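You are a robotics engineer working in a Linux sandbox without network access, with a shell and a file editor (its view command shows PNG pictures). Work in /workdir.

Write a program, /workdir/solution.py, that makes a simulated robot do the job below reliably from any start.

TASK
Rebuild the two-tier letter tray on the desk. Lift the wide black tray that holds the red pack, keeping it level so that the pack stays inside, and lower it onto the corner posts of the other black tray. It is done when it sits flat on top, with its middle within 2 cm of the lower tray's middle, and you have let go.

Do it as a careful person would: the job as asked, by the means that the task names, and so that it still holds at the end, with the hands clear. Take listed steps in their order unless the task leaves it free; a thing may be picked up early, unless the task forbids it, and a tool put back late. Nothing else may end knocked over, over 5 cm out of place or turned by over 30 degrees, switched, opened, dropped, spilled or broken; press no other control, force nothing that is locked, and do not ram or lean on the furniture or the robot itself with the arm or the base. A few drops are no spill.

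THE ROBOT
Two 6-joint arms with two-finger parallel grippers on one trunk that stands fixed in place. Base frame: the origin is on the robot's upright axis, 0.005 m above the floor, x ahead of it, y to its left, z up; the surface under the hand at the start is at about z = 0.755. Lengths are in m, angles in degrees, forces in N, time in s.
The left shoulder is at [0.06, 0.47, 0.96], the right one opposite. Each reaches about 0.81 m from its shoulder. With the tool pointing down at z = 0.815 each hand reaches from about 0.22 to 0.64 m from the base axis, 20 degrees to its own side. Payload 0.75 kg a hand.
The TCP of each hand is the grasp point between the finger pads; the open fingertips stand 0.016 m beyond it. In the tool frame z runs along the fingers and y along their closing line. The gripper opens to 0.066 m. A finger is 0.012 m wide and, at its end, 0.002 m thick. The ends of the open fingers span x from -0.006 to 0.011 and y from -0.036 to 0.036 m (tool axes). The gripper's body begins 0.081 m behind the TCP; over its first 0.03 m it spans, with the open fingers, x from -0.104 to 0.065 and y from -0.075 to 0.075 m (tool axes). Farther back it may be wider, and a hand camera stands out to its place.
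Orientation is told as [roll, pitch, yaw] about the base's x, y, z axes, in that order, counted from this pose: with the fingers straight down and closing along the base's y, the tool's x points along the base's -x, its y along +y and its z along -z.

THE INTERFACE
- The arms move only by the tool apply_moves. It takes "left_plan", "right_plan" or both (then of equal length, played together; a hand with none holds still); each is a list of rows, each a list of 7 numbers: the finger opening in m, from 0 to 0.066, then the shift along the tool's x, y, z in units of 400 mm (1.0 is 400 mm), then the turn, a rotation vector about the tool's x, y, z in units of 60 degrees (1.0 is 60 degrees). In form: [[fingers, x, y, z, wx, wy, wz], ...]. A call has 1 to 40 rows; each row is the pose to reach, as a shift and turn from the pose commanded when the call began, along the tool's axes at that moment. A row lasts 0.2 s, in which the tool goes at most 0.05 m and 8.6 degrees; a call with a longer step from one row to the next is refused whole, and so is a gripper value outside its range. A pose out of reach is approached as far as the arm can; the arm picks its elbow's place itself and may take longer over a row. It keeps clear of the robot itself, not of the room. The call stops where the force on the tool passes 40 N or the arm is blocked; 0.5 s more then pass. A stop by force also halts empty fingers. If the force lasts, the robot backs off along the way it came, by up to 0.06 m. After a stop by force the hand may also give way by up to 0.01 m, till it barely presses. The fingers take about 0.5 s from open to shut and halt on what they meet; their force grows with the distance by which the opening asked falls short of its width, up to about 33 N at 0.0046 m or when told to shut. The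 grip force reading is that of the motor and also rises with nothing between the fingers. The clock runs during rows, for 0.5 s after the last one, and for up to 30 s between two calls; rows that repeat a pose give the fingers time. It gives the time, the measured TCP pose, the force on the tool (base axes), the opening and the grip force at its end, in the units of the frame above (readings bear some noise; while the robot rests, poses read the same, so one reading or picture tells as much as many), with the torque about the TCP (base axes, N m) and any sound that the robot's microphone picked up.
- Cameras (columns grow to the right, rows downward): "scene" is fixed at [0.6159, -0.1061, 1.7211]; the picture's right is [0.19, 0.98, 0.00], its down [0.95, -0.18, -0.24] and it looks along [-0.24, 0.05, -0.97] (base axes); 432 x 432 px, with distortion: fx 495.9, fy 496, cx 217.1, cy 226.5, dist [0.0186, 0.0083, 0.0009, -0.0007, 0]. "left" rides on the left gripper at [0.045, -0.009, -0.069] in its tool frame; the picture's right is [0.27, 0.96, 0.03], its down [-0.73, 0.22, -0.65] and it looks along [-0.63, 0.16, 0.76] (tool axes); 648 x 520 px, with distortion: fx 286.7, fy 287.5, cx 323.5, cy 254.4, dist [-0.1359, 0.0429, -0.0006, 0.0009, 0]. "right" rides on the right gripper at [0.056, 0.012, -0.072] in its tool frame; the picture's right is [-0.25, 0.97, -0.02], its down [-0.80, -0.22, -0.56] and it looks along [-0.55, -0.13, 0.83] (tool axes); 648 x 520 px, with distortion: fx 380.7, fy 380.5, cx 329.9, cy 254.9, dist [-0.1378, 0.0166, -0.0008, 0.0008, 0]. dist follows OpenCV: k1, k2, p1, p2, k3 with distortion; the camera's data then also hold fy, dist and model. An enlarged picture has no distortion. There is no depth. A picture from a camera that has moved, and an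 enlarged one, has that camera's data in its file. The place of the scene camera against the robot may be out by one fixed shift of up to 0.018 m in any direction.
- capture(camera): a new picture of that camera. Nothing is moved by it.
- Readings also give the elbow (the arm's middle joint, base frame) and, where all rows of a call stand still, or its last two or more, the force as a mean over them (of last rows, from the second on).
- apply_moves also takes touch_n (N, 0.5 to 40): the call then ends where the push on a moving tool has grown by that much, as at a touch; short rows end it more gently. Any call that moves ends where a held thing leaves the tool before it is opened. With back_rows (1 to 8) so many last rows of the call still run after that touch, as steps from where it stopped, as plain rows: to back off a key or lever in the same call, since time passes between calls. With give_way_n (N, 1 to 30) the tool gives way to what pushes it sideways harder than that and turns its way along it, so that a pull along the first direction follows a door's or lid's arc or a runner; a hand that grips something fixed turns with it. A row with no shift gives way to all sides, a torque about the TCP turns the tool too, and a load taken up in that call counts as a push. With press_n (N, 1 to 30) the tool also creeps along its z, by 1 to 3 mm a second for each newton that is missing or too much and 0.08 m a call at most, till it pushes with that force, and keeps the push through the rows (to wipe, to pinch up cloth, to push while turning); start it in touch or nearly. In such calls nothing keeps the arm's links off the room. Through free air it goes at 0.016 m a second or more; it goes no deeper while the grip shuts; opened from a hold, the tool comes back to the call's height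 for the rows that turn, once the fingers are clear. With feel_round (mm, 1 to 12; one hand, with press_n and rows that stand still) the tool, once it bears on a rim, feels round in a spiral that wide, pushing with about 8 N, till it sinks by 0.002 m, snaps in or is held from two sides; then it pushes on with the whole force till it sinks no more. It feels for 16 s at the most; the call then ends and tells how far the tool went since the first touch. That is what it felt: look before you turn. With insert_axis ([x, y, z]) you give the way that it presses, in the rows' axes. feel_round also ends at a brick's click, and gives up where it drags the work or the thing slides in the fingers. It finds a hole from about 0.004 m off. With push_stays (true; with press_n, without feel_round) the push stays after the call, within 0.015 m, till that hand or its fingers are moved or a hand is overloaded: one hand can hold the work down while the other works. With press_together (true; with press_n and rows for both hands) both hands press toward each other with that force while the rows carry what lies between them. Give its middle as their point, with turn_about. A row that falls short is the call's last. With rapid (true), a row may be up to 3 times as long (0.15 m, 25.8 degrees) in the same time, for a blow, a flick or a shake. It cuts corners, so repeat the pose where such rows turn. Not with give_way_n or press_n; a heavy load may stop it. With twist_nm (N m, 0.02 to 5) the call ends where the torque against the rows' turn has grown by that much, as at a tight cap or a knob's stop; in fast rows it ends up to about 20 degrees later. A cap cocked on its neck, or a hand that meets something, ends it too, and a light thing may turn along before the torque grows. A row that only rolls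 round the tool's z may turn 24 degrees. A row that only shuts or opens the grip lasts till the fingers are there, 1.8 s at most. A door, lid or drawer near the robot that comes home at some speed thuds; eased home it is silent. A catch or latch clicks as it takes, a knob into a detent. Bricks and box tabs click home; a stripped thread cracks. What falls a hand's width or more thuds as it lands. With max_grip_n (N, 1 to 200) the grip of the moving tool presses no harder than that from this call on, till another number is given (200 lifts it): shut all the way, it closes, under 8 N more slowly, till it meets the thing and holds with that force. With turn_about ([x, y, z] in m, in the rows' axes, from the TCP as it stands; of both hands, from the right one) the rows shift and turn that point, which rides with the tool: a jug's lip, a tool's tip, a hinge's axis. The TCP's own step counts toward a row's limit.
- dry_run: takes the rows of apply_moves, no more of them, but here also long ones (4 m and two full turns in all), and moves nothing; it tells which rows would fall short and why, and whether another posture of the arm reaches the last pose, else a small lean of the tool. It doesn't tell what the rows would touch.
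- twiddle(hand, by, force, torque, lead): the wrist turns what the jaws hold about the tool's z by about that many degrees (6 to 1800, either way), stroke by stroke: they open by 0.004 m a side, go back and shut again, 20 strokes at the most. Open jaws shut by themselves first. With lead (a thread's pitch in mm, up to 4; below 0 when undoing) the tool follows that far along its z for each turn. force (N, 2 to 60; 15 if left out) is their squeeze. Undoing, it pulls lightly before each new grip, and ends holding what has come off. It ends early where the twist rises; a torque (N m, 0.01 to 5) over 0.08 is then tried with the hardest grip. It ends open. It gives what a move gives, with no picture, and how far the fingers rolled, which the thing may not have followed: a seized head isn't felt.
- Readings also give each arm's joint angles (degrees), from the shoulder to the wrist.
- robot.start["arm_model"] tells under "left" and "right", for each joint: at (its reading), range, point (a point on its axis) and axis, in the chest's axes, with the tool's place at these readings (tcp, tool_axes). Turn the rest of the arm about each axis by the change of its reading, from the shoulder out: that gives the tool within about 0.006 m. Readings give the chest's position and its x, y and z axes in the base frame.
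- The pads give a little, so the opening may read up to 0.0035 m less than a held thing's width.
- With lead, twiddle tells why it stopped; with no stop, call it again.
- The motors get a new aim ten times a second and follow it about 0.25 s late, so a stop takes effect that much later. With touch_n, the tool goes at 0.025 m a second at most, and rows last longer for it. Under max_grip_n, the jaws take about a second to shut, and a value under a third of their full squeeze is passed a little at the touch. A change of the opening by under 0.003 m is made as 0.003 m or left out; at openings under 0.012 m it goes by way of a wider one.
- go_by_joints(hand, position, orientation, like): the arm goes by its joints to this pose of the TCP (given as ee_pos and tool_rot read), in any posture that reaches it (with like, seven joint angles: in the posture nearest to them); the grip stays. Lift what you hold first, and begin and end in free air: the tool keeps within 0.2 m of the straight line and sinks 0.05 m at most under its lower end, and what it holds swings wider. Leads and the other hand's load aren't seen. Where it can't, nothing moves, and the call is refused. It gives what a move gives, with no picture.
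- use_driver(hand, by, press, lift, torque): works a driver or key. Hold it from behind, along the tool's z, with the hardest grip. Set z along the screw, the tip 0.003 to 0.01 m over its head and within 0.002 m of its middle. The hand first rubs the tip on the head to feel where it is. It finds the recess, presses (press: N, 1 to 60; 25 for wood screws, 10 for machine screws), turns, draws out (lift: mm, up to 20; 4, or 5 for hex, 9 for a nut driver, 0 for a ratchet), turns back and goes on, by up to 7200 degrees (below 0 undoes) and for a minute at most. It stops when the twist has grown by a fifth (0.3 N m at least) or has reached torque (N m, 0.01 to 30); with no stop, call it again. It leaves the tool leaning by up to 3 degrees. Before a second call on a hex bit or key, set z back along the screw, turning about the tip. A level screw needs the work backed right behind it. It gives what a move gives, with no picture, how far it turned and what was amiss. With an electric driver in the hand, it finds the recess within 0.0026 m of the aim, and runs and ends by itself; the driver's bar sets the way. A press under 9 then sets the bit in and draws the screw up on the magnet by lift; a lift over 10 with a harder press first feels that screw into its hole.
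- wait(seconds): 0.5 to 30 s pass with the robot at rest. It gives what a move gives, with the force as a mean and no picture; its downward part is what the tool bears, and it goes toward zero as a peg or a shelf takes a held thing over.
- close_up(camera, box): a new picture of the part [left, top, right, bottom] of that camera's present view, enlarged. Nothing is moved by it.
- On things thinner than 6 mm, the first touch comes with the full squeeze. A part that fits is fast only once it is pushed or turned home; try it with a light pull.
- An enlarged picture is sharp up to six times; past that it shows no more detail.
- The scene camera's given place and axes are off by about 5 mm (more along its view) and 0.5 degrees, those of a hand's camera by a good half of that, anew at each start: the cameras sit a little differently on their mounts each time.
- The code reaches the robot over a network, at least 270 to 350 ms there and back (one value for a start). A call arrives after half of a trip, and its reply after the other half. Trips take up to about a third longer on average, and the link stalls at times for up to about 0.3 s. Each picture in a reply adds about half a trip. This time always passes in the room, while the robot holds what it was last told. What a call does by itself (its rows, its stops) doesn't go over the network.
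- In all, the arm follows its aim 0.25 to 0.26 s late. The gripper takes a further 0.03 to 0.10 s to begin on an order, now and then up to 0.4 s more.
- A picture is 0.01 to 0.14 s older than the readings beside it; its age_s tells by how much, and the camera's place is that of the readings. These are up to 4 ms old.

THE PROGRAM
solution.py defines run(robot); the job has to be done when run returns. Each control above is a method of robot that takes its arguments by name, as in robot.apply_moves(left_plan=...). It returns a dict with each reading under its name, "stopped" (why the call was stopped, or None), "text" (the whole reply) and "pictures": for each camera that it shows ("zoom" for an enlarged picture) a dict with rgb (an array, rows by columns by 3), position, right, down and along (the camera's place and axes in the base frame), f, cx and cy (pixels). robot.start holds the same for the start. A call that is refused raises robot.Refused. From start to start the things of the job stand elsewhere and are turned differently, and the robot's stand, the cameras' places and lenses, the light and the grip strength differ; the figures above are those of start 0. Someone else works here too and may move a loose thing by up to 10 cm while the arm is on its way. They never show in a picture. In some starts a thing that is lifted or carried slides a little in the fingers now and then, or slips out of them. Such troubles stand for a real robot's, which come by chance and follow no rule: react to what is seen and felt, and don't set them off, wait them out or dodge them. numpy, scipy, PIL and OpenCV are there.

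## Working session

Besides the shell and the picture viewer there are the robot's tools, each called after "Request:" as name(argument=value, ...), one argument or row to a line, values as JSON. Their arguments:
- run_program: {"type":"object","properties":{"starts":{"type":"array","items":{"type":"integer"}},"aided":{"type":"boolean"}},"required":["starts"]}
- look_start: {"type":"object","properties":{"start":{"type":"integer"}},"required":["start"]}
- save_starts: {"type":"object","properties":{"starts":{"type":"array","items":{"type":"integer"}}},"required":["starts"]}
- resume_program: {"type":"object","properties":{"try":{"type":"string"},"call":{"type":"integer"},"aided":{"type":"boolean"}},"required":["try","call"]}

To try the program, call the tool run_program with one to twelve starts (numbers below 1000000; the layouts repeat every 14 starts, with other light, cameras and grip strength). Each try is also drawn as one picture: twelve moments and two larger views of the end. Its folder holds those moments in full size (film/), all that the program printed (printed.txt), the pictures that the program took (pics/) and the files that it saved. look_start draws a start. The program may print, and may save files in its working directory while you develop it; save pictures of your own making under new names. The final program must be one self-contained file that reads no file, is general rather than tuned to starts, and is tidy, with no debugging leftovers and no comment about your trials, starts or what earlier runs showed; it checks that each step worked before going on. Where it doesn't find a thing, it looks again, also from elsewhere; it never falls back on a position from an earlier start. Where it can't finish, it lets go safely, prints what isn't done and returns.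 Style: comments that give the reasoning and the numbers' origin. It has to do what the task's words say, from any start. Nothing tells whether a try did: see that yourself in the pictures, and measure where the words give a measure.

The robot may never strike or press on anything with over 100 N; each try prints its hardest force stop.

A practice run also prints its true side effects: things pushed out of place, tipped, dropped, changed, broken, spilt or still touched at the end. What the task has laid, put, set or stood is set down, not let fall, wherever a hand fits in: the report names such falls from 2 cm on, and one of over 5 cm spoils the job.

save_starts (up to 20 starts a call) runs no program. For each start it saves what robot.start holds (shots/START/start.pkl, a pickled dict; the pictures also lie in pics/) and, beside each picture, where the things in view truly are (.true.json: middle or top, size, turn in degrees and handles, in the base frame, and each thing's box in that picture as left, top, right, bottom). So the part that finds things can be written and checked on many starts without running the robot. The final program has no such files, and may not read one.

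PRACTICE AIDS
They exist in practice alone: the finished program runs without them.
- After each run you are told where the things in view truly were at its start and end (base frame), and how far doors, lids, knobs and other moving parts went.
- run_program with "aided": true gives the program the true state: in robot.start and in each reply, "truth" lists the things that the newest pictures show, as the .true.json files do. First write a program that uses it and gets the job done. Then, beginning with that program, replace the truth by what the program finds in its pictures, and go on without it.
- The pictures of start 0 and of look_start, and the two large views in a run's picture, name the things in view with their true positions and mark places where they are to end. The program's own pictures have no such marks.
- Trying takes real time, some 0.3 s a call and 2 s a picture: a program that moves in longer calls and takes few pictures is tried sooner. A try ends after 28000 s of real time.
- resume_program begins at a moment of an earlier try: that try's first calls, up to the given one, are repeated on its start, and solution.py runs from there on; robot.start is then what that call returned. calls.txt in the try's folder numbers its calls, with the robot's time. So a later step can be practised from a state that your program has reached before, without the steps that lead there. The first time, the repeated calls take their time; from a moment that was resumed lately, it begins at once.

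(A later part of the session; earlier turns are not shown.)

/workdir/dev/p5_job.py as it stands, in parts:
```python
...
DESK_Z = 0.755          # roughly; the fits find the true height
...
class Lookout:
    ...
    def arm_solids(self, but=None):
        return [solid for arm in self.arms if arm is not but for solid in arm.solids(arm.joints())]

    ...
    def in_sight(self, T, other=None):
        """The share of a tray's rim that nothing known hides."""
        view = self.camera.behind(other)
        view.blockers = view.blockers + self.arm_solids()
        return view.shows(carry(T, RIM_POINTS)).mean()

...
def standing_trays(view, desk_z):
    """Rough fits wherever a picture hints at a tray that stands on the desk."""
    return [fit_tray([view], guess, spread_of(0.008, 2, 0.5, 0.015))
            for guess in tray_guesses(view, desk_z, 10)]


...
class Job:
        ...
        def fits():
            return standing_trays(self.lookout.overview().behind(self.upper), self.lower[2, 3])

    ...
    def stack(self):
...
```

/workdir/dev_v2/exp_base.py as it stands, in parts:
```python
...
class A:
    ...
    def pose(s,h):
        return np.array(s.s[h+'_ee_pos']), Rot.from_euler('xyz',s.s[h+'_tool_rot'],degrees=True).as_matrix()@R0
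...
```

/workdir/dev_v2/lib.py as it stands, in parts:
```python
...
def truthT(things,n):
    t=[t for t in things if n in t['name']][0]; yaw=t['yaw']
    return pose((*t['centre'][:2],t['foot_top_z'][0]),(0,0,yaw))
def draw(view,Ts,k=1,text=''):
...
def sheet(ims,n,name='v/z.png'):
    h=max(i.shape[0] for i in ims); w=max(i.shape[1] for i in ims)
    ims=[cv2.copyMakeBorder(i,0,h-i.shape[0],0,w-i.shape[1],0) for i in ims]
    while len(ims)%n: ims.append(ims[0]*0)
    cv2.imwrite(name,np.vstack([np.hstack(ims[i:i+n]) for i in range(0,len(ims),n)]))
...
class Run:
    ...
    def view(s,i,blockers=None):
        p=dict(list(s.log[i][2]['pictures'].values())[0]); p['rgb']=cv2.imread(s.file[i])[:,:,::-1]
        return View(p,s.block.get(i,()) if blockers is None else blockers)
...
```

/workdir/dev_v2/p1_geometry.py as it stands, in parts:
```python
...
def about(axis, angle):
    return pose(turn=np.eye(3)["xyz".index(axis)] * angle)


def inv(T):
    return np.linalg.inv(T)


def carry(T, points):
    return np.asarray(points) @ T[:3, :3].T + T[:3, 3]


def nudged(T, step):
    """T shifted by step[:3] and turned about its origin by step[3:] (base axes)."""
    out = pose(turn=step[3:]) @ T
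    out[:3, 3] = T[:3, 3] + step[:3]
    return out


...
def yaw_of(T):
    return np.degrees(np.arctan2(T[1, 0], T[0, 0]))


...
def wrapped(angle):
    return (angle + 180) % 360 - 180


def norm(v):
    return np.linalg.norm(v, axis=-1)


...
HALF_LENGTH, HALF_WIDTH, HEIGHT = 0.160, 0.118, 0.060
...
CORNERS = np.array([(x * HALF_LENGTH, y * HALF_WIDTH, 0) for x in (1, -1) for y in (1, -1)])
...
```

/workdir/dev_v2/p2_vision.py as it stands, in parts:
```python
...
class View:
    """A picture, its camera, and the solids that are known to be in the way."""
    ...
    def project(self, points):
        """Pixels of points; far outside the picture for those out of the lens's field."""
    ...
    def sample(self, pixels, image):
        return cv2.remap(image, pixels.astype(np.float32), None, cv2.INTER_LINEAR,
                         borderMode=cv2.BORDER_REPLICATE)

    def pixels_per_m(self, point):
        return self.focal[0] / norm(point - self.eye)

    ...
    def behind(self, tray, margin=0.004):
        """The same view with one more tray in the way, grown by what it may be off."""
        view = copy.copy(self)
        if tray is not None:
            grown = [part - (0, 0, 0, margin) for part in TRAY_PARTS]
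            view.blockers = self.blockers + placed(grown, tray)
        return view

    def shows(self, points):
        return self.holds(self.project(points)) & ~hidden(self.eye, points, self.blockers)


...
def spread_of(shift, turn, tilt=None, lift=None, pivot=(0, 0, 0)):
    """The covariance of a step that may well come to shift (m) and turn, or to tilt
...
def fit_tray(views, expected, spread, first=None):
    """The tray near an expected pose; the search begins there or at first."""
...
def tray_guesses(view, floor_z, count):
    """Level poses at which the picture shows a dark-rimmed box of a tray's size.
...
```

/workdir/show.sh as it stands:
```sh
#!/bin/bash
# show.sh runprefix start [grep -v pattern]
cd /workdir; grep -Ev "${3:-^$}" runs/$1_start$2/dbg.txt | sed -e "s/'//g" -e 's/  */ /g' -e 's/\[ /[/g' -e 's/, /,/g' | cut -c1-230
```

View /workdir/runs/013_start103/film.png

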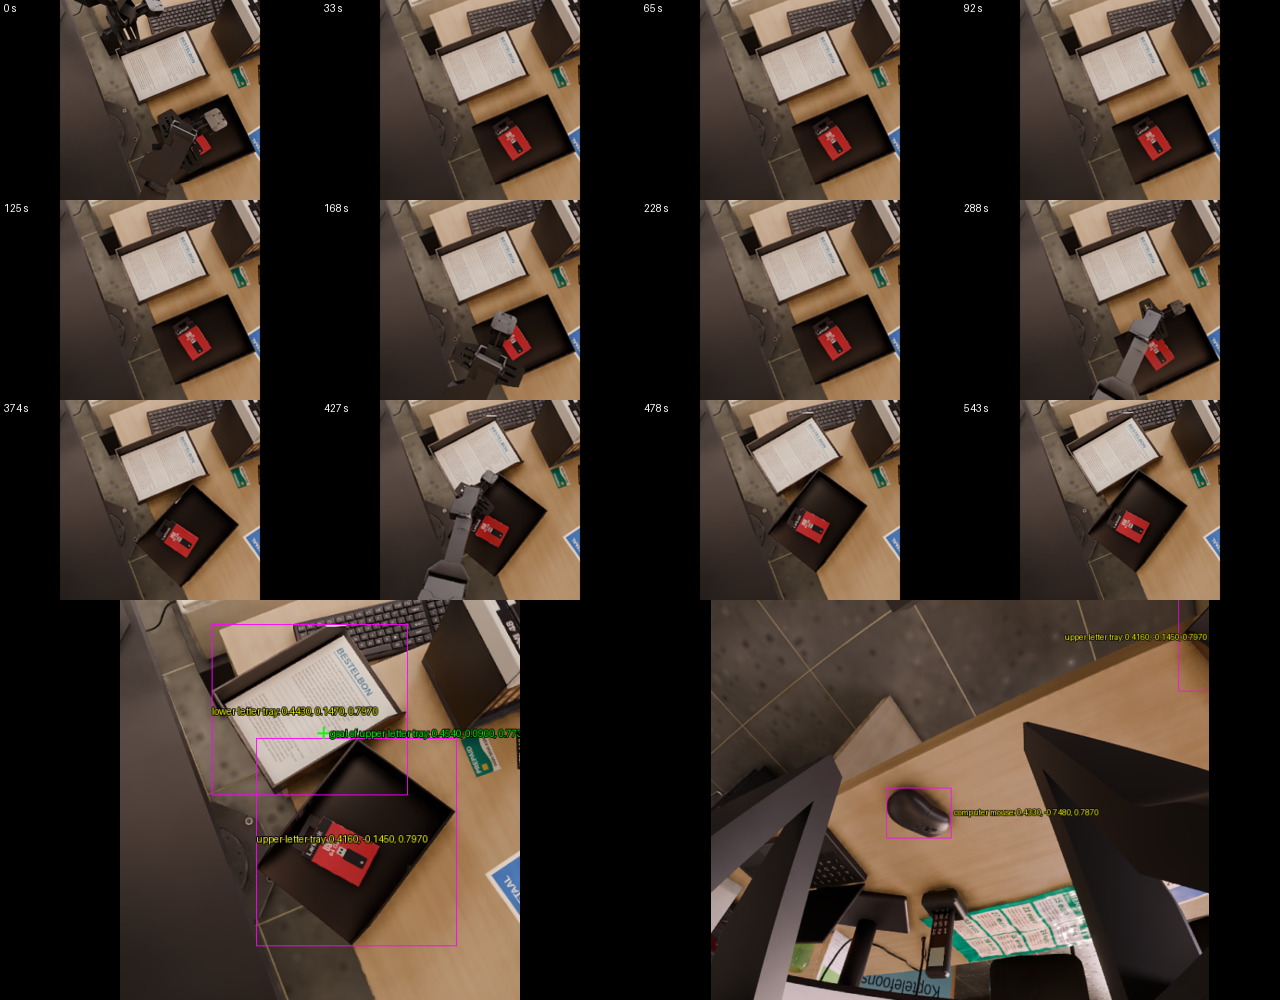

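```bash
cd /workdir && ./show.sh 013 103 'rough' | awk '$1>290' | cut -c1-170 | head -70; cat > dev/t13.py <<'E'
exec(open('/workdir/dev/lib.py').read())
r=Run('013_start103'); v=r.view(3)
for g in tray_guesses(v,.755,10):
    f=fit_tray([v],g,spread_of(0.008, 2, 0.5, 0.015)); print(g[:3,3]*1000,round(yaw_of(g)),'->',f.T[:3,3]*1000,round(yaw_of(f.T)),'%.2f %.2f %.0f'%(f.support,f.score,f.evidence))
L=pose((.462,.079,.782),(0,0,-179.2))
v2=r.view(15); f=fit_tray([v2],L,spread_of(0.008, 2, 0.5, 0.012)); print(f.T[:3,3],f.support,f.score,f.evidence)
sheet([draw(v,[],1.5),draw(v2,[f.T],1.5*432/v2.size[0])],2)
E
python3 dev/t13.py
```

```text
291 270s track [-0.4 0.2 1.2 -0.4 0.4 0.2] <s0.98 d2.3 q1.62 e74> @(483 -255 811 1.6 0.4)
295 270s lower 0.1 <s0.75 d0.2 q1.20 e162> sight 1.00
301 270s fine [<s0.64 d0.4 q0.69 e-2>,<s0.56 d0.4 q0.60 e-31>] @(762 144 717 90.6 0.9)
306 270s fine [<s0.63 d0.4 q1.05 e112>,<s0.74 d0.4 q1.03 e110>] @(505 105 679 -179.6 2.6)
311 270s fine [<s0.46 d0.5 q0.58 e-34>,<s0.46 d0.4 q0.60 e-34>] @(760 137 720 -89.2 0.3)
316 270s fine [<s0.74 d0.3 q1.05 e112>,<s0.73 d0.3 q1.19 e158>] @(462 97 721 -179.2 1.4)
318 288s track [0.3 -0.3 1.8 -1.0 0.9 0.4] <s0.96 d2.1 q1.64 e74> @(478 -295 812 2.1 0.2)
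322 288s lower 0.1 <s0.79 d0.2 q1.25 e187> sight 1.00
322 288s legs [(right/1/0/9/30,22,16),(left/-1/0/0/30,4,2)]
324 293s track [0.4 0.4 0.4 0.2 0.6 0.3] <s0.94 d2.4 q1.54 e69> @(470 -268 811 2.2 0.5)
325 293s stayed 0.6 <s0.72 d0.4 q1.21 e70> sight 1.00
327 297s track [-0.8 0.7 0.9 -0.1 0.7 -0.3] <s0.96 d2.5 q1.55 e68> @(435 -198 811 4.3 0.4)
328 297s stayed 0.6 <s0.56 d0.5 q1.02 e30> sight 0.78
332 297s lower 0.2 <s0.77 d0.3 q1.11 e104> sight 0.78
332 297s legs [(right/1/0/9/30,22,14),(left/-1/180/0/30,4,3)]
334 303s track [-0.9 0.2 1.3 -0.6 0.8 -0.6] <s1.00 d2.5 q1.63 e74> @(436 -177 811 9.2 0.1)
335 303s stayed 3.2 <s0.80 d0.5 q1.04 e30> sight 0.72
339 303s lower 1.7 <s0.73 d0.3 q1.05 e80> sight 0.72
345 303s fine [<s0.61 d0.4 q0.68 e-6>,<s0.58 d0.4 q0.63 e-21>] @(758 147 724 91.0 0.9)
351 303s fine [<s0.61 d0.4 q0.70 e1>,<s0.58 d0.4 q0.66 e-11>] @(742 99 728 -179.6 2.9)
356 303s fine [<s0.48 d1.0 q0.54 e-32>,<s0.65 d1.1 q0.70 e-0>] @(866 147 733 90.9 0.5)
358 318s track [1.1 0.6 2.9 -1.5 0.4 1.0] <s0.98 d2.4 q1.59 e73> @(425 -204 810 11.9 0.2)
362 318s lower 2.2 <s0.72 d0.2 q1.10 e109> sight 0.89
368 318s fine [<s0.60 d0.4 q0.69 e-3>,<s0.57 d0.4 q0.62 e-25>] @(758 147 725 91.1 1.2)
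374 318s fine [<s0.57 d0.5 q0.56 e-43>,<s0.53 d0.5 q0.64 e-15>] @(794 101 749 0.6 1.6)
377 330s track [0.7 0.3 2.6 -0.8 0.3 0.9] <s0.95 d2.1 q1.55 e72> @(417 -241 811 13.0 0.4)
381 330s lower 2.2 <s0.76 d0.2 q1.22 e170> sight 1.00
381 330s legs [(right/1/0/9/30,21,13),(left/-1/180/0/30,5,3)]
383 335s track [-4.4 -1.1 3.6 -0.6 0.2 -2.4] <s0.95 d2.1 q1.54 e72> @(416 -238 811 15.3 0.1)
387 335s exact [-4.1 -1.3 4.8 -0.4 -0.5 -2.4] <s0.96 d0.5 q1.65 e178> @(416 -238 812 15.3 0.8)
388 335s stayed 0.4 <s0.74 d0.4 q1.20 e67> sight 1.00
389 340s TROUBLE the right arm was stopped: stopped in row 5 (right hand): the force on the tool passed its limit at 41 N (the readings are from after the stop); the comm
391 341s track [1.8 1.8 0.4 -0.5 1.3 0.7] <s0.98 d2.3 q1.68 e78> @(419 -222 810 23.7 0.4)
391 341s put down @(420 -224 723 23.7 1.9)
404 354s fine [<s0.54 d0.5 q0.61 e-24>,<s0.55 d0.4 q0.61 e-27>] @(759 160 722 91.2 0.8)
415 371s fine [<s1.00 d0.4 q1.62 e249>,<s0.62 d0.4 q0.99 e81>] @(435 -219 812 24.5 0.7)
416 371s SEATED? along [-90.6 4.3] across [-266.2 -394.7] above [33.1 26.5 31.5 25.0]
416 371s grip right/1/0/-18/30
419 384s stayed 0.8 <s1.00 d0.4 q1.67 e74> sight 0.63
419 384s sight right [-7.1 13.4 -5.2 1.8 2.2 -6.8] <s0.97 d0.4 q1.57 e83>
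419 384s grip right/1/0/0/30
422 389s stayed 0.8 <s1.00 d0.4 q1.70 e78> sight 0.62
423 392s at wall [-0.7 0.2 -1.4 0.0 0.2 0.1]
425 394s stayed 7.1 <s1.00 d0.4 q1.69 e77> sight 0.63
427 397s track [5.4 4.3 0.0 0.3 0.3 2.7] <s1.00 d3.2 q1.67 e71> @(437 -217 829 26.8 0.6)
431 397s exact [5.7 4.0 0.1 0.4 0.1 2.7] <s1.00 d1.1 q1.72 e158> @(438 -218 829 26.8 0.3)
433 402s track [-0.1 0.2 1.4 -0.5 0.3 0.3] <s1.00 d3.2 q1.72 e74> @(440 -215 811 27.2 0.2)
437 402s lower 0.1 <s0.71 d0.3 q1.05 e91> sight 0.80
443 402s fine [<s0.61 d0.4 q0.67 e-9>,<s0.59 d0.4 q0.62 e-26>] @(760 147 721 91.0 0.4)
448 402s fine [<s0.82 d0.4 q0.85 e35>,<s0.69 d0.4 q1.00 e76>] @(462 98 721 -179.0 1.3)
453 402s fine [<s0.58 d0.4 q0.68 e-7>,<s0.56 d0.4 q0.68 e-7>] @(754 103 739 0.6 1.4)
458 402s fine [<s0.46 d0.6 q0.56 e-40>,<s0.46 d0.4 q0.59 e-34>] @(759 137 722 -89.0 0.6)
460 418s track [-0.2 0.1 1.4 -1.0 1.0 0.4] <s1.00 d2.9 q1.70 e73> @(435 -253 811 27.7 0.2)
464 418s lower 0.1 <s0.78 d0.2 q1.24 e182> sight 1.00
464 418s legs [(right/1/0/0/30,22,14),(left/-1/0/0/30,4,2)]
466 423s track [-0.1 -0.1 -0.2 -0.0 0.4 0.0] <s1.00 d3.1 q1.70 e73> @(433 -225 811 27.3 0.2)
467 423s stayed 0.4 <s0.69 d0.4 q1.12 e45> sight 0.87
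469 427s track [-2.2 -0.7 -1.1 0.3 0.4 -1.2] <s1.00 d3.6 q1.74 e78> @(415 -169 812 29.0 0.9)
473 427s exact [-1.7 -0.8 -0.9 0.2 0.5 -1.2] <s1.00 d1.3 q1.74 e169> @(415 -169 812 29.0 0.8)
474 427s stayed 33.3 <s0.69 d0.5 q0.58 e-10> sight 0.77
478 427s lower 24.7 <s0.42 d0.3 q0.54 e-36> sight 0.77
484 427s fine [<s0.92 d0.4 q1.19 e120>,<s0.67 d0.6 q0.85 e36>] @(492 158 689 -172.8 1.8)
484 427s legs [(right/1/0/0/30,17,11),(left/-1/180/-9/30,9,5)]
485 438s TROUBLE the right arm was stopped: stopped in row 3 (right hand): the force on the tool passed its limit at 40 N (the readings are from after the stop); the comm
487 439s track [1.2 0.8 2.9 -1.2 0.5 1.0] <s1.00 d3.7 q1.74 e77> @(418 -162 811 30.3 0.6)
487 439s put down @(420 -164 694 30.3 1.8)
497 453s fine [<s0.49 d0.8 q0.79 e26>,<s0.41 d0.8 q0.69 e-2>] @(428 -169 712 29.7 1.1)
502 453s fine [<s0.48 d0.8 q0.63 e-21>,<s0.41 d0.6 q0.56 e-40>] @(490 -88 662 -60.4 1.6)
507 453s fine [<s0.54 d0.7 q1.00 e85>,<s0.49 d0.6 q0.80 e29>] @(456 -152 715 30.5 7.1)
517 474s fine [<s0.52 d0.7 q1.00 e84>,<s0.49 d0.6 q0.79 e25>] @(456 -152 716 30.4 6.8)
[ 486.00 -256.00  755.00] 0 -> [ 482.57 -256.41  781.39] 1 1.00 1.45 53
[ 482.00 -256.00  755.00] 180 -> [ 480.69 -256.50  779.83] -179 0.89 1.14 30
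[ 454.43   68.33  755.00] 3 -> [ 462.19   72.92  728.04] 1 0.60 0.73 2
[ 510.00 -256.00  755.00] 180 -> [ 503.40 -256.06  780.99] -179 0.76 1.11 28
[ 782.00   92.00  755.00] 180 -> [ 765.32   93.83  742.70] -180 0.66 0.74 3
[ 358.00 -260.00  755.00] 180 -> [ 355.06 -259.55  781.36] -178 0.43 0.60 -7
[ 727.33  134.70  755.00] -87 -> [ 717.32  131.29  762.71] -89 0.71 0.79 6
[ 470.00   68.00  755.00] 180 -> [ 471.55   61.03  754.88] -179 0.37 0.74 3
[ 782.00   64.00  755.00] 180 -> [ 779.58   78.33  764.42] -179 0.57 0.63 -4
[1044.78  -35.51  755.00] 159 -> [1044.78  -35.51  755.00] 159 0.00 0.00 -1
[ 0.46  0.08  0.78] 0.9047619047619048 1.368642362609701 93.87738771040202
```

View /workdir/v/z.png

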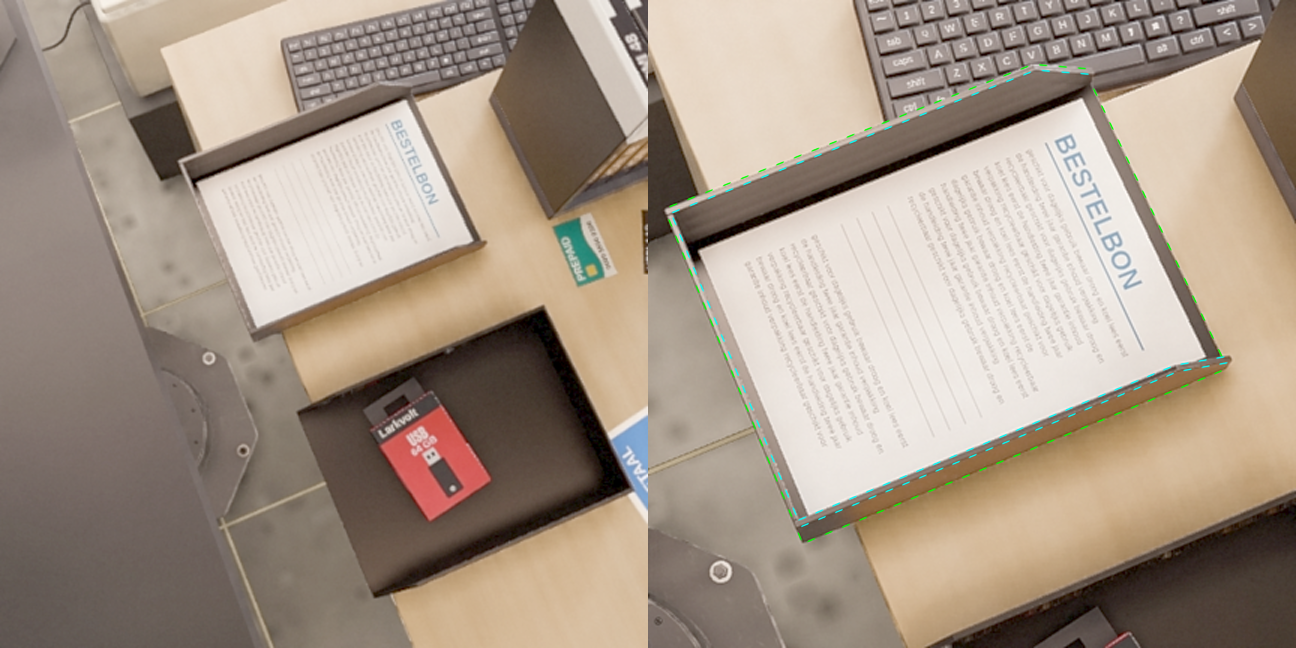

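Request:
save_starts(
  starts=[103,200,201,202,203,204,205,206,207,208,209,210,211,212,213,214,215,216,217,218],
)

```text
shots/103: start.pkl, pics/000_scene.true.json, pics/000_right.true.json, pics/000_left.true.json
shots/200: start.pkl, pics/000_scene.true.json, pics/000_right.true.json, pics/000_left.true.json
shots/201: start.pkl, pics/000_scene.true.json, pics/000_right.true.json, pics/000_left.true.json
shots/202: start.pkl, pics/000_scene.true.json, pics/000_right.true.json, pics/000_left.true.json
shots/203: start.pkl, pics/000_scene.true.json, pics/000_right.true.json, pics/000_left.true.json
shots/204: start.pkl, pics/000_scene.true.json, pics/000_right.true.json, pics/000_left.true.json
shots/205: start.pkl, pics/000_scene.true.json, pics/000_right.true.json, pics/000_left.true.json
shots/206: start.pkl, pics/000_scene.true.json, pics/000_right.true.json, pics/000_left.true.json
shots/207: start.pkl, pics/000_scene.true.json, pics/000_right.true.json, pics/000_left.true.json
shots/208: start.pkl, pics/000_scene.true.json, pics/000_right.true.json, pics/000_left.true.json
shots/209: start.pkl, pics/000_scene.true.json, pics/000_right.true.json, pics/000_left.true.json
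shots/210: start.pkl, pics/000_scene.true.json, pics/000_right.true.json, pics/000_left.true.json
shots/211: start.pkl, pics/000_scene.true.json, pics/000_right.true.json, pics/000_left.true.json
shots/212: start.pkl, pics/000_scene.true.json, pics/000_right.true.json, pics/000_left.true.json
shots/213: start.pkl, pics/000_scene.true.json, pics/000_right.true.json, pics/000_left.true.json
shots/214: start.pkl, pics/000_scene.true.json, pics/000_right.true.json, pics/000_left.true.json
shots/215: start.pkl, pics/000_scene.true.json, pics/000_right.true.json, pics/000_left.true.json
shots/216: start.pkl, pics/000_scene.true.json, pics/000_right.true.json, pics/000_left.true.json
shots/217: start.pkl, pics/000_scene.true.json, pics/000_right.true.json, pics/000_left.true.json
shots/218: start.pkl, pics/000_scene.true.json, pics/000_right.true.json, pics/000_left.true.json
```

Request:
save_starts(
  starts=[219,220,221,222,223,224,225,226,227,228,229,230,231,232,233,234,235,236,237,238],
)

```text
shots/219: start.pkl, pics/000_scene.true.json, pics/000_right.true.json, pics/000_left.true.json
shots/220: start.pkl, pics/000_scene.true.json, pics/000_right.true.json, pics/000_left.true.json
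shots/221: start.pkl, pics/000_scene.true.json, pics/000_right.true.json, pics/000_left.true.json
shots/222: start.pkl, pics/000_scene.true.json, pics/000_right.true.json, pics/000_left.true.json
shots/223: start.pkl, pics/000_scene.true.json, pics/000_right.true.json, pics/000_left.true.json
shots/224: start.pkl, pics/000_scene.true.json, pics/000_right.true.json, pics/000_left.true.json
shots/225: start.pkl, pics/000_scene.true.json, pics/000_right.true.json, pics/000_left.true.json
shots/226: start.pkl, pics/000_scene.true.json, pics/000_right.true.json, pics/000_left.true.json
shots/227: start.pkl, pics/000_scene.true.json, pics/000_right.true.json, pics/000_left.true.json
shots/228: start.pkl, pics/000_scene.true.json, pics/000_right.true.json, pics/000_left.true.json
shots/229: start.pkl, pics/000_scene.true.json, pics/000_right.true.json, pics/000_left.true.json
shots/230: start.pkl, pics/000_scene.true.json, pics/000_right.true.json, pics/000_left.true.json
shots/231: start.pkl, pics/000_scene.true.json, pics/000_right.true.json, pics/000_left.true.json
shots/232: start.pkl, pics/000_scene.true.json, pics/000_right.true.json, pics/000_left.true.json
shots/233: start.pkl, pics/000_scene.true.json, pics/000_right.true.json, pics/000_left.true.json
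shots/234: start.pkl, pics/000_scene.true.json, pics/000_right.true.json, pics/000_left.true.json
shots/235: start.pkl, pics/000_scene.true.json, pics/000_right.true.json, pics/000_left.true.json
shots/236: start.pkl, pics/000_scene.true.json, pics/000_right.true.json, pics/000_left.true.json
shots/237: start.pkl, pics/000_scene.true.json, pics/000_right.true.json, pics/000_left.true.json
shots/238: start.pkl, pics/000_scene.true.json, pics/000_right.true.json, pics/000_left.true.json
```

```bash
cd /workdir && nproc && cat > dev/t14.py <<'E'
# reference poses (scene-camera frame) for all saved starts
exec(open('/workdir/dev/lib.py').read())
from multiprocessing import Pool
cv2.setNumThreads(0)
def one(s):
    st=pickle.load(open(f'shots/{s}/start.pkl','rb'))
    class R: start=st
    job=Job(R); v=View(st['pictures']['scene'],job.lookout.arm_solids())
    th=json.load(open(glob.glob(f'shots/{s}/pics/*scene*.true.json')[0])); th=th['things'] if isinstance(th,dict) else th
    U,L=truthT(th,'upper'),truthT(th,'lower'); rng=np.random.default_rng(0); c=[]
    for T in (U,L):
        for k in range(5):
            f=fit_tray([v],T,spread_of(.014,.6,.3,.014),nudged(T,np.r_[rng.normal(size=3)*.011,0,0,0])); sh=pose(f.T[:3,3]-T[:3,3])
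            fs=[fit_tray([v],sh@X,spread_of(.003,.6,.3,.003)) for X in (U,L)]
            c.append((sum(f.evidence for f in fs),fs))
    fs=max(c,key=lambda x:x[0])[1]
    return s,(fs[0].T,fs[1].T,[f.support for f in fs],(fs[0].T-U)[:3,3],[t['size'] for t in th if 'letter tray' in t['name'] and 'size' in t])
ref=pickle.load(open('dev/ref.pkl','rb')) if os.path.exists('dev/ref.pkl') else {}
ref.update(Pool().map(one,[int(d) for d in os.listdir('shots') if int(d) not in ref]))
pickle.dump(ref,open('dev/ref.pkl','wb'))
z=np.array([r[0][2,3] for r in ref.values()]); dz=np.array([r[0][2,3]-r[1][2,3] for r in ref.values()])
print(len(ref),'z',z.min(),z.max(),'dz',dz.std(),abs(dz).max(),'shift',max(norm(r[3]) for r in ref.values()))
print(sorted((round(min(r[2]),2),s) for s,r in ref.items())[:10]); print({str(r[4]) for r in ref.values()})
E
export OMP_NUM_THREADS=1 OPENBLAS_NUM_THREADS=1; time python3 dev/t14.py
```

```text
2
80 z 0.7399029554254223 0.7825072602004909 dz 0.0025822651771122336 0.007122682327162844 shift 0.033757690464566045
[(np.float64(0.52), 19), (np.float64(0.53), 205), (np.float64(0.6), 208), (np.float64(0.69), 203), (np.float64(0.71), 14), (np.float64(0.71), 215), (np.float64(0.72), 16), (np.float64(0.73), 8), (np.float64(0.74), 22), (np.float64(0.74), 234)]
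{'[[0.32, 0.236, 0.06], [0.32, 0.236, 0.06]]'}
real	0m32.646s
user	0m59.451s
sys	0m0.642s
```

```bash
cd /workdir && cat > dev/t15.py <<'E'
exec(open('/workdir/dev/lib.py').read())
if len(sys.argv)>1: exec(open(sys.argv[1]).read())
from multiprocessing import Pool
cv2.setNumThreads(0)
ref=pickle.load(open('dev/ref.pkl','rb'))
def one(s):
    st=pickle.load(open(f'shots/{s}/start.pkl','rb'))
    class R: start=st
    job=Job(R); v=View(st['pictures']['scene'],job.lookout.arm_solids()); U,L=ref[s][:2]
    def px(T,X): return min(norm(v.project(carry(T@about('z',a),CORNERS))-v.project(carry(X,CORNERS))).max() for a in(0,180))/v.pixels_per_m(X[:3,3])
    out=[]
    for X,fits in((U,standing_trays(v,DESK_Z)),(L,[fit_tray([v.behind(U)],g,spread_of(.01,2.5,.5,.003)) for g in tray_guesses(v,U[2,3],10) if norm(g[:3,3]-U[:3,3])>.2])):
        fits.sort(key=lambda f:-f.evidence); d=[px(f.T,X) for f in fits]
        k=[i for i,x in enumerate(d) if x<.007]
        out.append((k[0] if k else 99,round(1000*min(d+[9])),round(job.lookout.in_sight(X),2)))
    return s,out
res=Pool().map(one,sorted(ref))
for i,n in enumerate('UL'): print(n,' '.join('%d:%d/%d/%.2f'%(s,*o[i]) for s,o in res if o[i][0]))
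E
export OMP_NUM_THREADS=1 OPENBLAS_NUM_THREADS=1; time python3 dev/t15.py
cat > dev/t16.py <<'E'
exec(open('/workdir/dev/lib.py').read())
ref=pickle.load(open('dev/ref.pkl','rb')); ims=[]
for s in map(int,sys.argv[1:]):
    st=pickle.load(open(f'shots/{s}/start.pkl','rb'))
    class R: start=st
    job=Job(R); v=View(st['pictures']['scene'],job.lookout.arm_solids()); ims.append(draw(v,ref[s][:2],1,'%d %.2f %.2f'%(s,*ref[s][2])))
sheet(ims,3)
E
python3 dev/t16.py 19 205 208 203 14 215
```

```text
U 2:1/0/1.00 6:1/1/0.68 12:1/0/0.93 21:1/0/0.74 23:1/0/0.91 26:1/1/1.00 27:1/0/0.66 31:1/0/0.71 201:99/376/0.64 204:1/0/0.73 211:99/9/0.99 213:1/3/0.84 214:1/0/0.66 216:2/0/0.71 219:1/0/0.68 225:1/0/0.65 226:1/2/0.78 229:1/1/0.63 237:1/1/0.91
L 22:3/4/0.82 30:1/1/0.66 230:99/10/0.88 234:2/3/0.88
real	1m20.102s
user	2m33.867s
sys	0m2.859s
```

View /workdir/v/z.png

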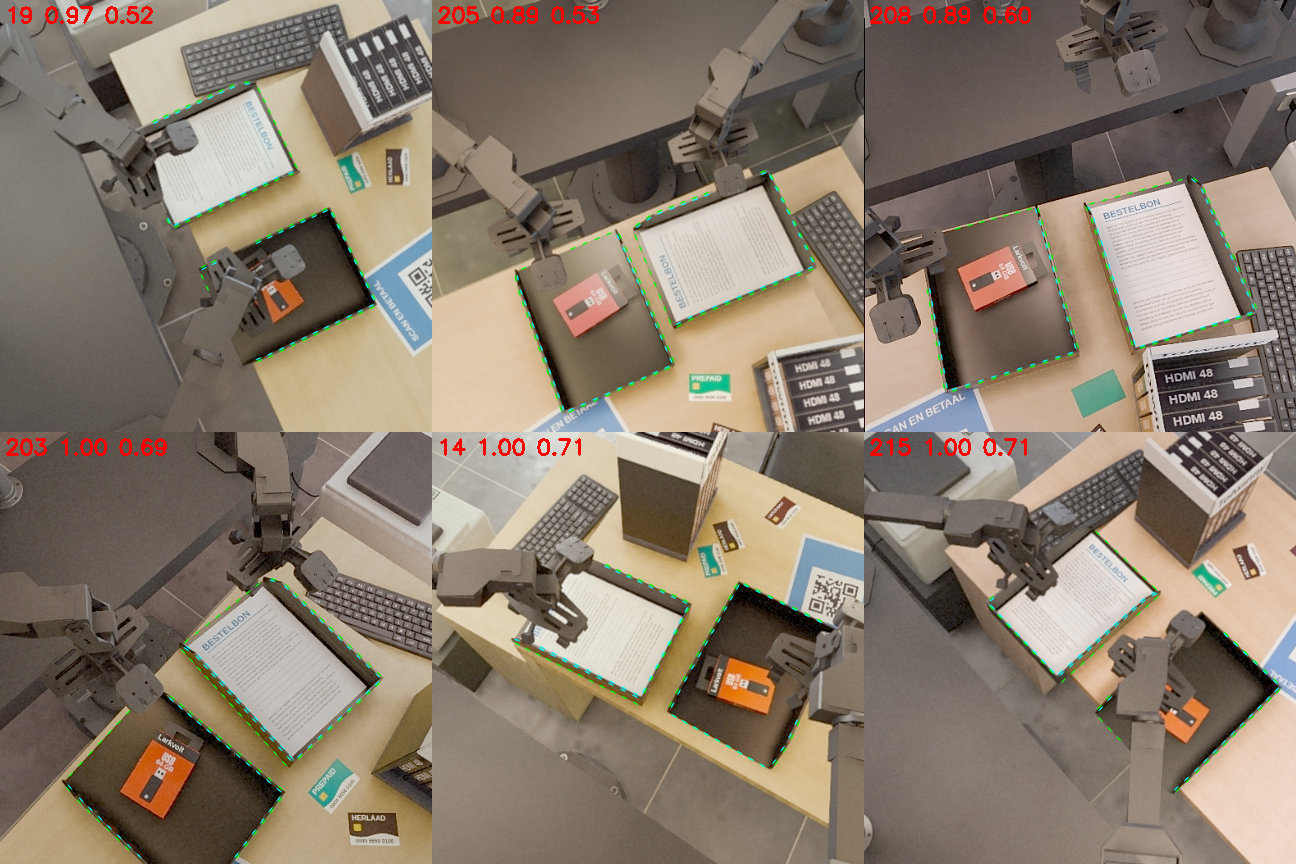

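```bash
cd /workdir && python3 dev/t16.py 201 211 22 230 234 216 && cp v/z.png v/z2.png && cat > dev/t13.py <<'E'
exec(open('/workdir/dev/lib.py').read())
r=Run('013_start103')
L=pose((.454,.09,.767),(0,0,-179.2)); U=pose((.475,-.246,.767),(0,0,.7))
idx=[i for i,(n,kw,o) in enumerate(r.log) if kw.get('camera') in('left','right')][:2]
sheet([draw(r.view(i),[U,L],1,str(i)) for i in idx],2)
E
python3 dev/t13.py
```

```text
(no output)
```

View /workdir/v/z2.png

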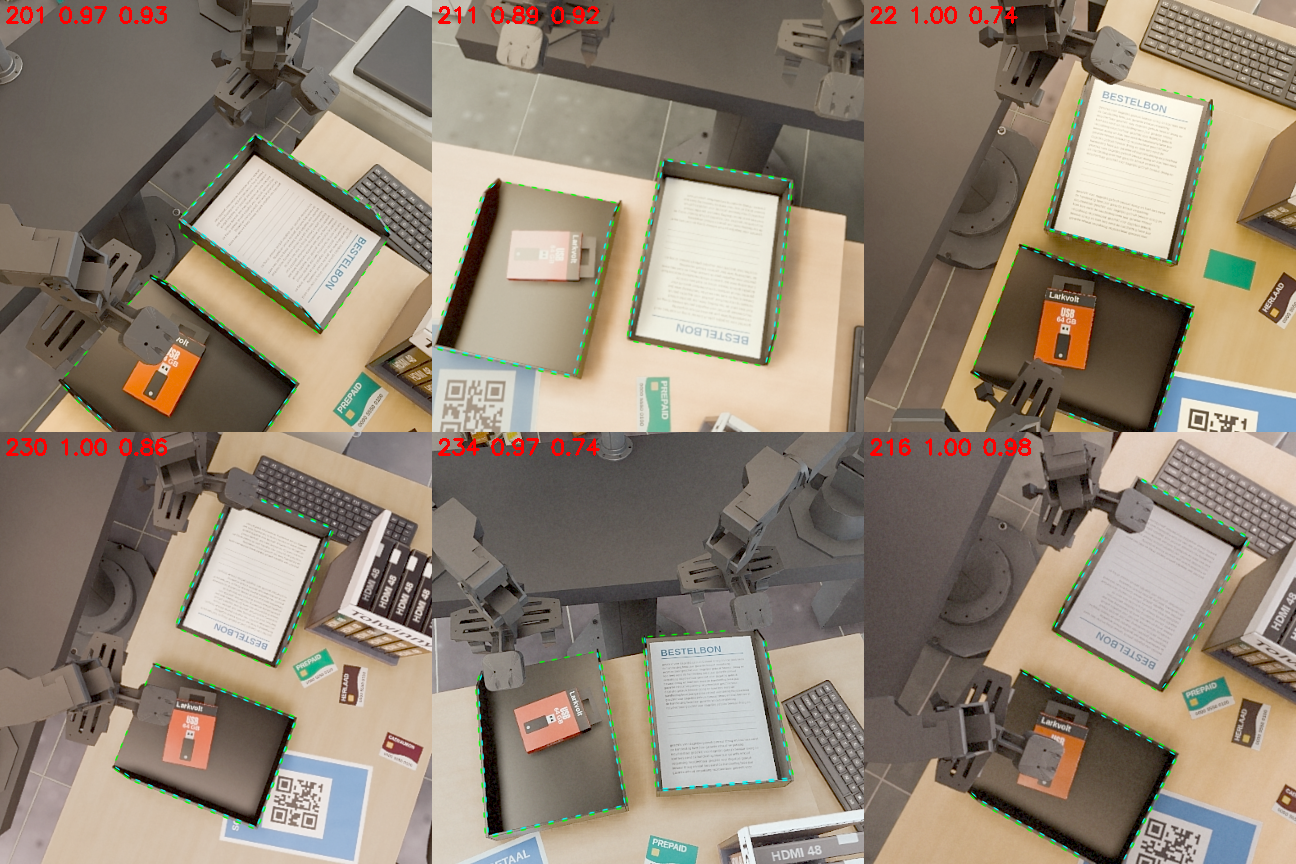

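View /workdir/v/z.png

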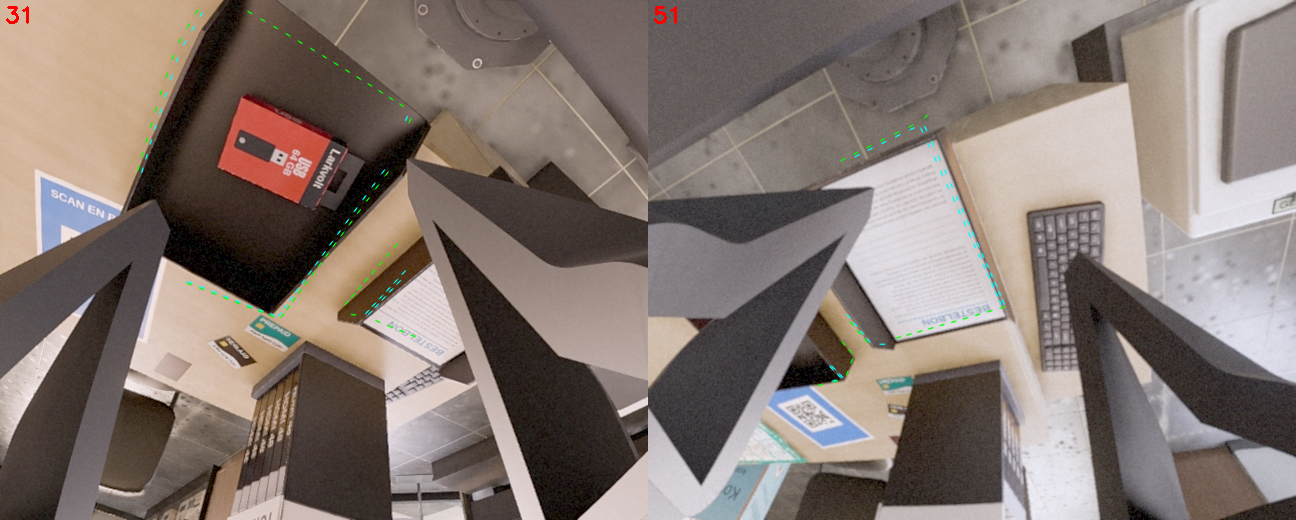

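```bash
cd /workdir && cat > dev/alt1.py <<'E'
def tray_guesses(view, floor_z, count, paper=False):
    cell = 0.004
    ticks = np.arange(-190, 191) * cell              # covers all that the arms reach
    flat = np.stack(np.meshgrid(ticks, ticks, [0.0], indexing="ij"), -1)[:, :, 0]
    middle = np.array([0.45, 0, floor_z])
    grey = cv2.GaussianBlur(np.sqrt(view.rgb.mean(2) + 6), (0, 0), 0.8)
    maps = [view.sample(view.project(flat + middle + (0, 0, z)), grey) for z in (0, HEIGHT)]
    maps.append(view.shows((flat + middle + (0, 0, HEIGHT / 2)).reshape(-1, 3)).reshape(flat.shape[:2]).astype(np.float32))
    halves = [round(HALF_LENGTH / cell), round(HALF_WIDTH / cell)]
    guesses = []
    for yaw in range(0, 180, 3):
        frame = pose(middle, (0, 0, yaw))
        eye = carry(inv(frame), view.eye)
        warp = cv2.getRotationMatrix2D((190, 190), -yaw, 1)
        *turned, shown = [cv2.warpAffine(m, warp, m.shape) for m in maps]
        walls, ends = {}, {}
        for axis, side in itertools.product((0, 1), (-1, 1)):
            low, high = (side * np.gradient(m, axis=axis) for m in turned)
            outside = np.expand_dims(side * (eye[axis] - ticks) > 0, 1 - axis)

            def line(rise, inset=0):
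                edge = np.where(shown > 0.99, np.tanh(np.maximum(rise, 0) / 0.5), HID)
                mean = ndimage.uniform_filter1d(edge, 2 * halves[1 - axis], axis=1 - axis)
                return np.roll(np.sqrt(mean + 0.01), side * (inset - halves[axis]), axis)
            walls[axis, side], ends[axis, side] = line(np.where(outside, low, high)), 0.6 * line(low)
            if paper:
                sheet = line(-low, 3)
                ends[axis, side] += PW * sheet
                walls[axis, side] += PW * np.maximum(sheet, line(-high * outside, 1))
        for back in (1, -1):
            score = walls[1, 1] + walls[1, -1] + walls[0, back] + ends[0, -back]
            tops = np.argwhere((score == cv2.dilate(score, np.ones((9, 9)))) & (score > 1.8 * (1 + PW * paper)))
            guesses += [(score[i, j], frame @ pose(flat[i, j], (0, 0, 90 - 90 * back)))
                        for i, j in tops]
    chosen = []
    for _, T in sorted(guesses, key=lambda guess: -guess[0]):
        if all(norm(T[:3, 3] - C[:3, 3]) > 0.025 or abs(wrapped(yaw_of(T) - yaw_of(C))) > 12
               for C in chosen):
            chosen.append(T)
            if len(chosen) == count:
                break
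    return chosen
HID=0.15; PW=1.0
E
sed -i 's/tray_guesses(v,U\[2,3\],10)/tray_guesses(v.behind(U),U[2,3],10,True)/; s/for X,fits in((U,standing_trays(v,DESK_Z))/for X,fits in((U,[fit_tray([v],g,spread_of(.008,2,.5,.015)) for g in tray_guesses(v,.76,10) if norm(g[:3,3]-L[:3,3])>.15])/' dev/t15.py
export OMP_NUM_THREADS=1 OPENBLAS_NUM_THREADS=1; time python3 dev/t15.py dev/alt1.py
for s in 100 101 102 104 105 106 107 108 109 110 111; do ./show.sh 013 $s | grep -E 'rough|fine' | sed -e 's/ d[0-9.]*//g; s/^[0-9]* [0-9]*s //; s/@.*//' | tr '\n' ' ' | sed 's/rough/R/g; s/fine/F/g; s/s0\././g; s/ e-\?[0-9]*>//g; s/<//g'; echo; done
```

```text
U 211:99/9/0.99 216:1/0/0.71
L 22:5/4/0.82 30:1/5/0.66 234:2/3/0.88
R [s1.00 q1.78,.68 q1.08] F [.98 q1.74,.59 q0.97]  R [s1.00 q1.65,.80 q1.16] F [.98 q1.77,.69 q1.16]  R [.99 q1.63,.73 q1.16] F [.95 q1.75,.66 q1.07]  
R [.99 q1.67,.71 q1.16] F [.98 q1.54,.63 q0.98]  R [s1.00 q1.57,.71 q1.17] F [.91 q1.67,.84 q1.04]  R [s1.00 q1.66,.70 q1.23] F [.99 q1.64,.65 q1.10]  
R [.99 q1.77,.89 q1.30] F [s1.00 q1.66,.84 q1.07]  R [s1.00 q1.72,.94 q1.37] F [s1.00 q1.77,.88 q1.22]  R [s1.00 q1.80,.72 q1.29] F [s1.00 q1.85,.63 q1.12]  
R [s1.00 q1.77,.63 q1.11] F [s1.00 q1.79,.57 q0.98]  R [.99 q1.62,.82 q1.22] F [.94 q1.61,.57 q1.05]  R [.96 q1.47,.80 q1.23] F [.98 q1.63,.67 q1.05]  
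R [s1.00 q1.79,.72 q1.37] F [s1.00 q1.71,.68 q1.11]  R [.99 q1.60,.69 q1.08] F [.99 q1.71,.63 q1.02]  R [s1.00 q1.72,.78 q1.28] F [s1.00 q1.63,.67 q1.04]  
R [s1.00 q1.78,.81 q1.29] F [s1.00 q1.80,.73 q1.18]  R [s1.00 q1.47,.65 q0.95] F [s1.00 q1.72,.68 q1.04]  R [s1.00 q1.71,.73 q1.15] F [.93 q1.74,.64 q1.05]  
R [.99 q1.71,.78 q1.25] F [s1.00 q1.74,.72 q1.13]  R [s1.00 q1.69,.75 q1.21] F [s1.00 q1.73,.67 q1.18]  R [s1.00 q1.75,.75 q1.26] F [.95 q1.63,.67 q1.16]  
R [s1.00 q1.72,.71 q1.25] F [.99 q1.70,.64 q1.05]  R [s1.00 q1.41,.63 q1.11] F [.99 q1.59,.68 q1.01]  R [.95 q1.50,.68 q1.07] F [.92 q1.50,.45 q0.79]  
R [.96 q1.69,.75 q1.24] F [s1.00 q1.63,.66 q1.04]  R [s1.00 q1.56,.75 q1.23] F [.94 q1.61,.70 q1.14]  R [s1.00 q1.63,.76 q1.30] F [.93 q1.69,.69 q1.19]  
R [s1.00 q1.73,.79 q1.30] F [.99 q1.76,.73 q1.06]  R [.99 q1.43,.90 q1.02] F [.99 q1.66,.73 q0.99]  R [.89 q1.48,.78 q1.12] F [.90 q1.54,.72 q0.97]  R [.92 q1.37,.85 q1.13] F [.90 q1.53,.72 q1.01]  
R [s1.00 q1.73,.68 q1.20] F [s1.00 q1.76,.64 q1.02]  R [s1.00 q1.55,.67 q1.08] F [.99 q1.67,.65 q1.16]  R [.98 q1.54,.75 q1.12] F [.98 q1.76,.62 q1.10]  
real	1m56.575s
user	3m44.144s
sys	0m3.380s
```

```bash
cd /workdir && cat > dev/t13.py <<'E'
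exec(open('/workdir/dev/lib.py').read()); exec(open('dev/alt1.py').read())
np.set_printoptions(precision=0)
r=Run('013_start103')
idx=[i for i,(n,kw,o) in enumerate(r.log) if kw.get('camera') in('left','right')][:4]
for k,i in enumerate(idx):
    print(i,[(*(g[:2,3]*1000).round().astype(int).tolist(),round(yaw_of(g))) for g in tray_guesses(r.view(i),.782 if k%2 else .76,4,k%2==1)])
print([(*(g[:2,3]*1000).round().astype(int).tolist(),round(yaw_of(g))) for g in tray_guesses(r.view(3),.782,4,True)])
ref=pickle.load(open('dev/ref.pkl','rb'))
for s in (22,234):
    st=pickle.load(open(f'shots/{s}/start.pkl','rb'))
    class R: start=st
    job=Job(R); v=View(st['pictures']['scene'],job.lookout.arm_solids()); U,L=ref[s][:2]; print(s,L[:3,3]*1000,yaw_of(L))
    for g in tray_guesses(v.behind(U),U[2,3],7,True):
        f=fit_tray([v.behind(U)],g,spread_of(.01,2.5,.5,.003)); print('  ',g[:3,3]*1000,round(yaw_of(g)),'->',f.T[:3,3]*1000,round(yaw_of(f.T)),'%.2f %.2f %.0f'%(f.support,f.score,f.evidence))
E
python3 dev/t13.py; for s in 28 4 5 11; do ./show.sh 012 $s | grep fine | cut -c1-120; done
```

```text
31 [(461, -238, -6), (461, -242, 174), (1213, -12, 174), (529, -246, 174)]
51 [(470, 100, 180), (470, 100, 0), (482, 328, 0), (482, 324, 180)]
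84 [(461, -238, -6), (462, -237, 177), (529, -246, 174), (1216, -20, 171)]
97 [(470, 100, 180), (470, 100, 0), (482, 328, 0), (482, 328, 180)]
[(466, 80, 180), (462, 80, 0), (482, -256, 0), (482, -260, 180)]
22 [ 419.   95.  756.] -80.41496290901466
   [ 419.   92.  761.] -81 -> [ 418.   97.  758.] -80 0.62 1.01 18
   [ 419.   92.  761.] 99 -> [ 417.  104.  759.] 100 0.78 0.89 11
   [ 414.  128.  761.] 99 -> [ 412.  130.  758.] 100 0.74 1.05 20
   [ 427.   41.  761.] 99 -> [ 430.   26.  758.] 100 0.88 1.07 19
   [ 424.   65.  761.] -81 -> [ 419.   90.  760.] -80 0.83 0.92 14
   [ 431.   33.  761.] -78 -> [ 430.   32.  760.] -80 0.68 0.82 8
   [ 409.  156.  761.] 99 -> [ 409.  147.  758.] 100 0.69 0.95 14
234 [ 448.  120.  770.] -1.6489257886113036
   [ 452.  120.  769.] -3 -> [ 461.  120.  769.] -2 0.73 1.14 27
   [ 448.  120.  769.] 177 -> [ 451.  120.  769.] 178 0.78 1.12 24
   [ 478.  120.  769.] 0 -> [ 462.  120.  770.] -2 0.73 1.11 25
   [ 546.  120.  769.] 0 -> [ 546.  117.  771.] -2 0.69 0.92 14
   [ 510.  120.  769.] 0 -> [ 513.  118.  771.] -1 0.69 0.95 16
   [ 546.  120.  769.] 180 -> [ 545.  117.  771.] 178 0.72 1.04 24
   [ 510.  120.  769.] 180 -> [ 524.  118.  771.] 178 0.68 1.04 24
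8 7s fine [<s1.00 d0.3 q1.61 e302>,<s0.85 d0.4 q1.13 e142>] @(544 -284 791 2.9 0.3)
14 7s fine [<s0.99 d0.5 q1.69 e306>,<s0.83 d0.5 q1.28 e173>] @(462 47 789 -84.2 0.4)
56 77s fine [<s1.00 d0.3 q1.68 e336>,<s0.64 d0.4 q0.91 e74>] @(474 -198 832 -52.5 12.3)
87 133s fine [<s0.99 d0.3 q1.64 e321>,<s0.66 d0.4 q0.97 e94>] @(445 -173 837 -53.3 13.9)
161 225s fine [<s0.98 d0.5 q1.69 e303>,<s0.67 d0.6 q1.11 e125>] @(462 50 852 -84.1 0.2)
8 7s fine [<s1.00 d0.3 q1.83 e342>,<s0.58 d0.6 q1.03 e92>] @(400 -331 793 -5.8 0.4)
14 7s fine [<s0.98 d0.3 q1.74 e310>,<s0.88 d0.3 q1.23 e162>] @(473 -46 792 -18.6 0.4)
50 62s fine [<s0.98 d0.2 q1.68 e326>,<s0.63 d0.3 q1.10 e128>] @(393 -227 829 -11.3 16.9)
98 131s fine [<s0.99 d0.2 q1.63 e311>,<s0.77 d0.3 q1.00 e96>] @(424 -40 824 -18.2 15.4)
163 217s fine [<s0.95 d0.3 q1.64 e305>,<s0.65 d0.5 q1.19 e151>] @(475 -47 852 -18.6 1.1)
8 6s fine [<s0.98 d0.4 q1.81 e322>,<s0.68 d0.4 q1.10 e115>] @(478 -232 798 1.1 0.7)
14 6s fine [<s0.94 d0.3 q1.55 e272>,<s0.68 d0.3 q1.18 e149>] @(456 106 798 -179.0 0.7)
49 66s fine [<s1.00 d0.4 q1.81 e320>,<s0.63 d0.4 q1.09 e112>] @(450 -200 798 -0.4 0.6)
79 118s fine [<s1.00 d0.4 q1.82 e328>,<s0.75 d0.4 q1.13 e124>] @(442 -191 798 -3.2 0.7)
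117 180s fine [<s0.99 d0.4 q1.81 e325>,<s0.76 d0.4 q1.14 e128>] @(442 -189 798 -3.0 0.7)
147 231s fine [<s1.00 d0.4 q1.80 e321>,<s0.82 d0.5 q1.17 e139>] @(437 -176 798 -6.2 0.6)
189 292s fine [<s0.99 d0.4 q1.80 e324>,<s0.84 d0.5 q1.36 e193>] @(402 -112 830 1.1 16.4)
269 402s fine [<s0.93 d0.3 q1.50 e256>,<s0.87 d0.3 q1.27 e180>] @(410 54 858 177.6 0.7)
348 501s fine [<s0.95 d0.2 q1.62 e290>,<s0.67 d0.3 q1.13 e135>] @(455 104 858 -179.0 0.7)
8 7s fine [<s1.00 d0.3 q1.60 e296>,<s0.70 d0.4 q1.03 e109>] @(517 -48 794 -1.5 0.2)
14 7s fine [<s1.00 d0.5 q1.60 e269>,<s0.65 d0.6 q1.09 e115>] @(539 262 793 -5.5 0.5)
65 78s fine [<s0.94 d0.3 q1.52 e270>,<s0.62 d0.4 q0.98 e90>] @(502 70 830 -2.3 17.7)
147 169s fine [<s0.99 d0.4 q1.60 e270>,<s0.68 d0.6 q1.07 e110>] @(540 266 854 -5.1 0.4)
```

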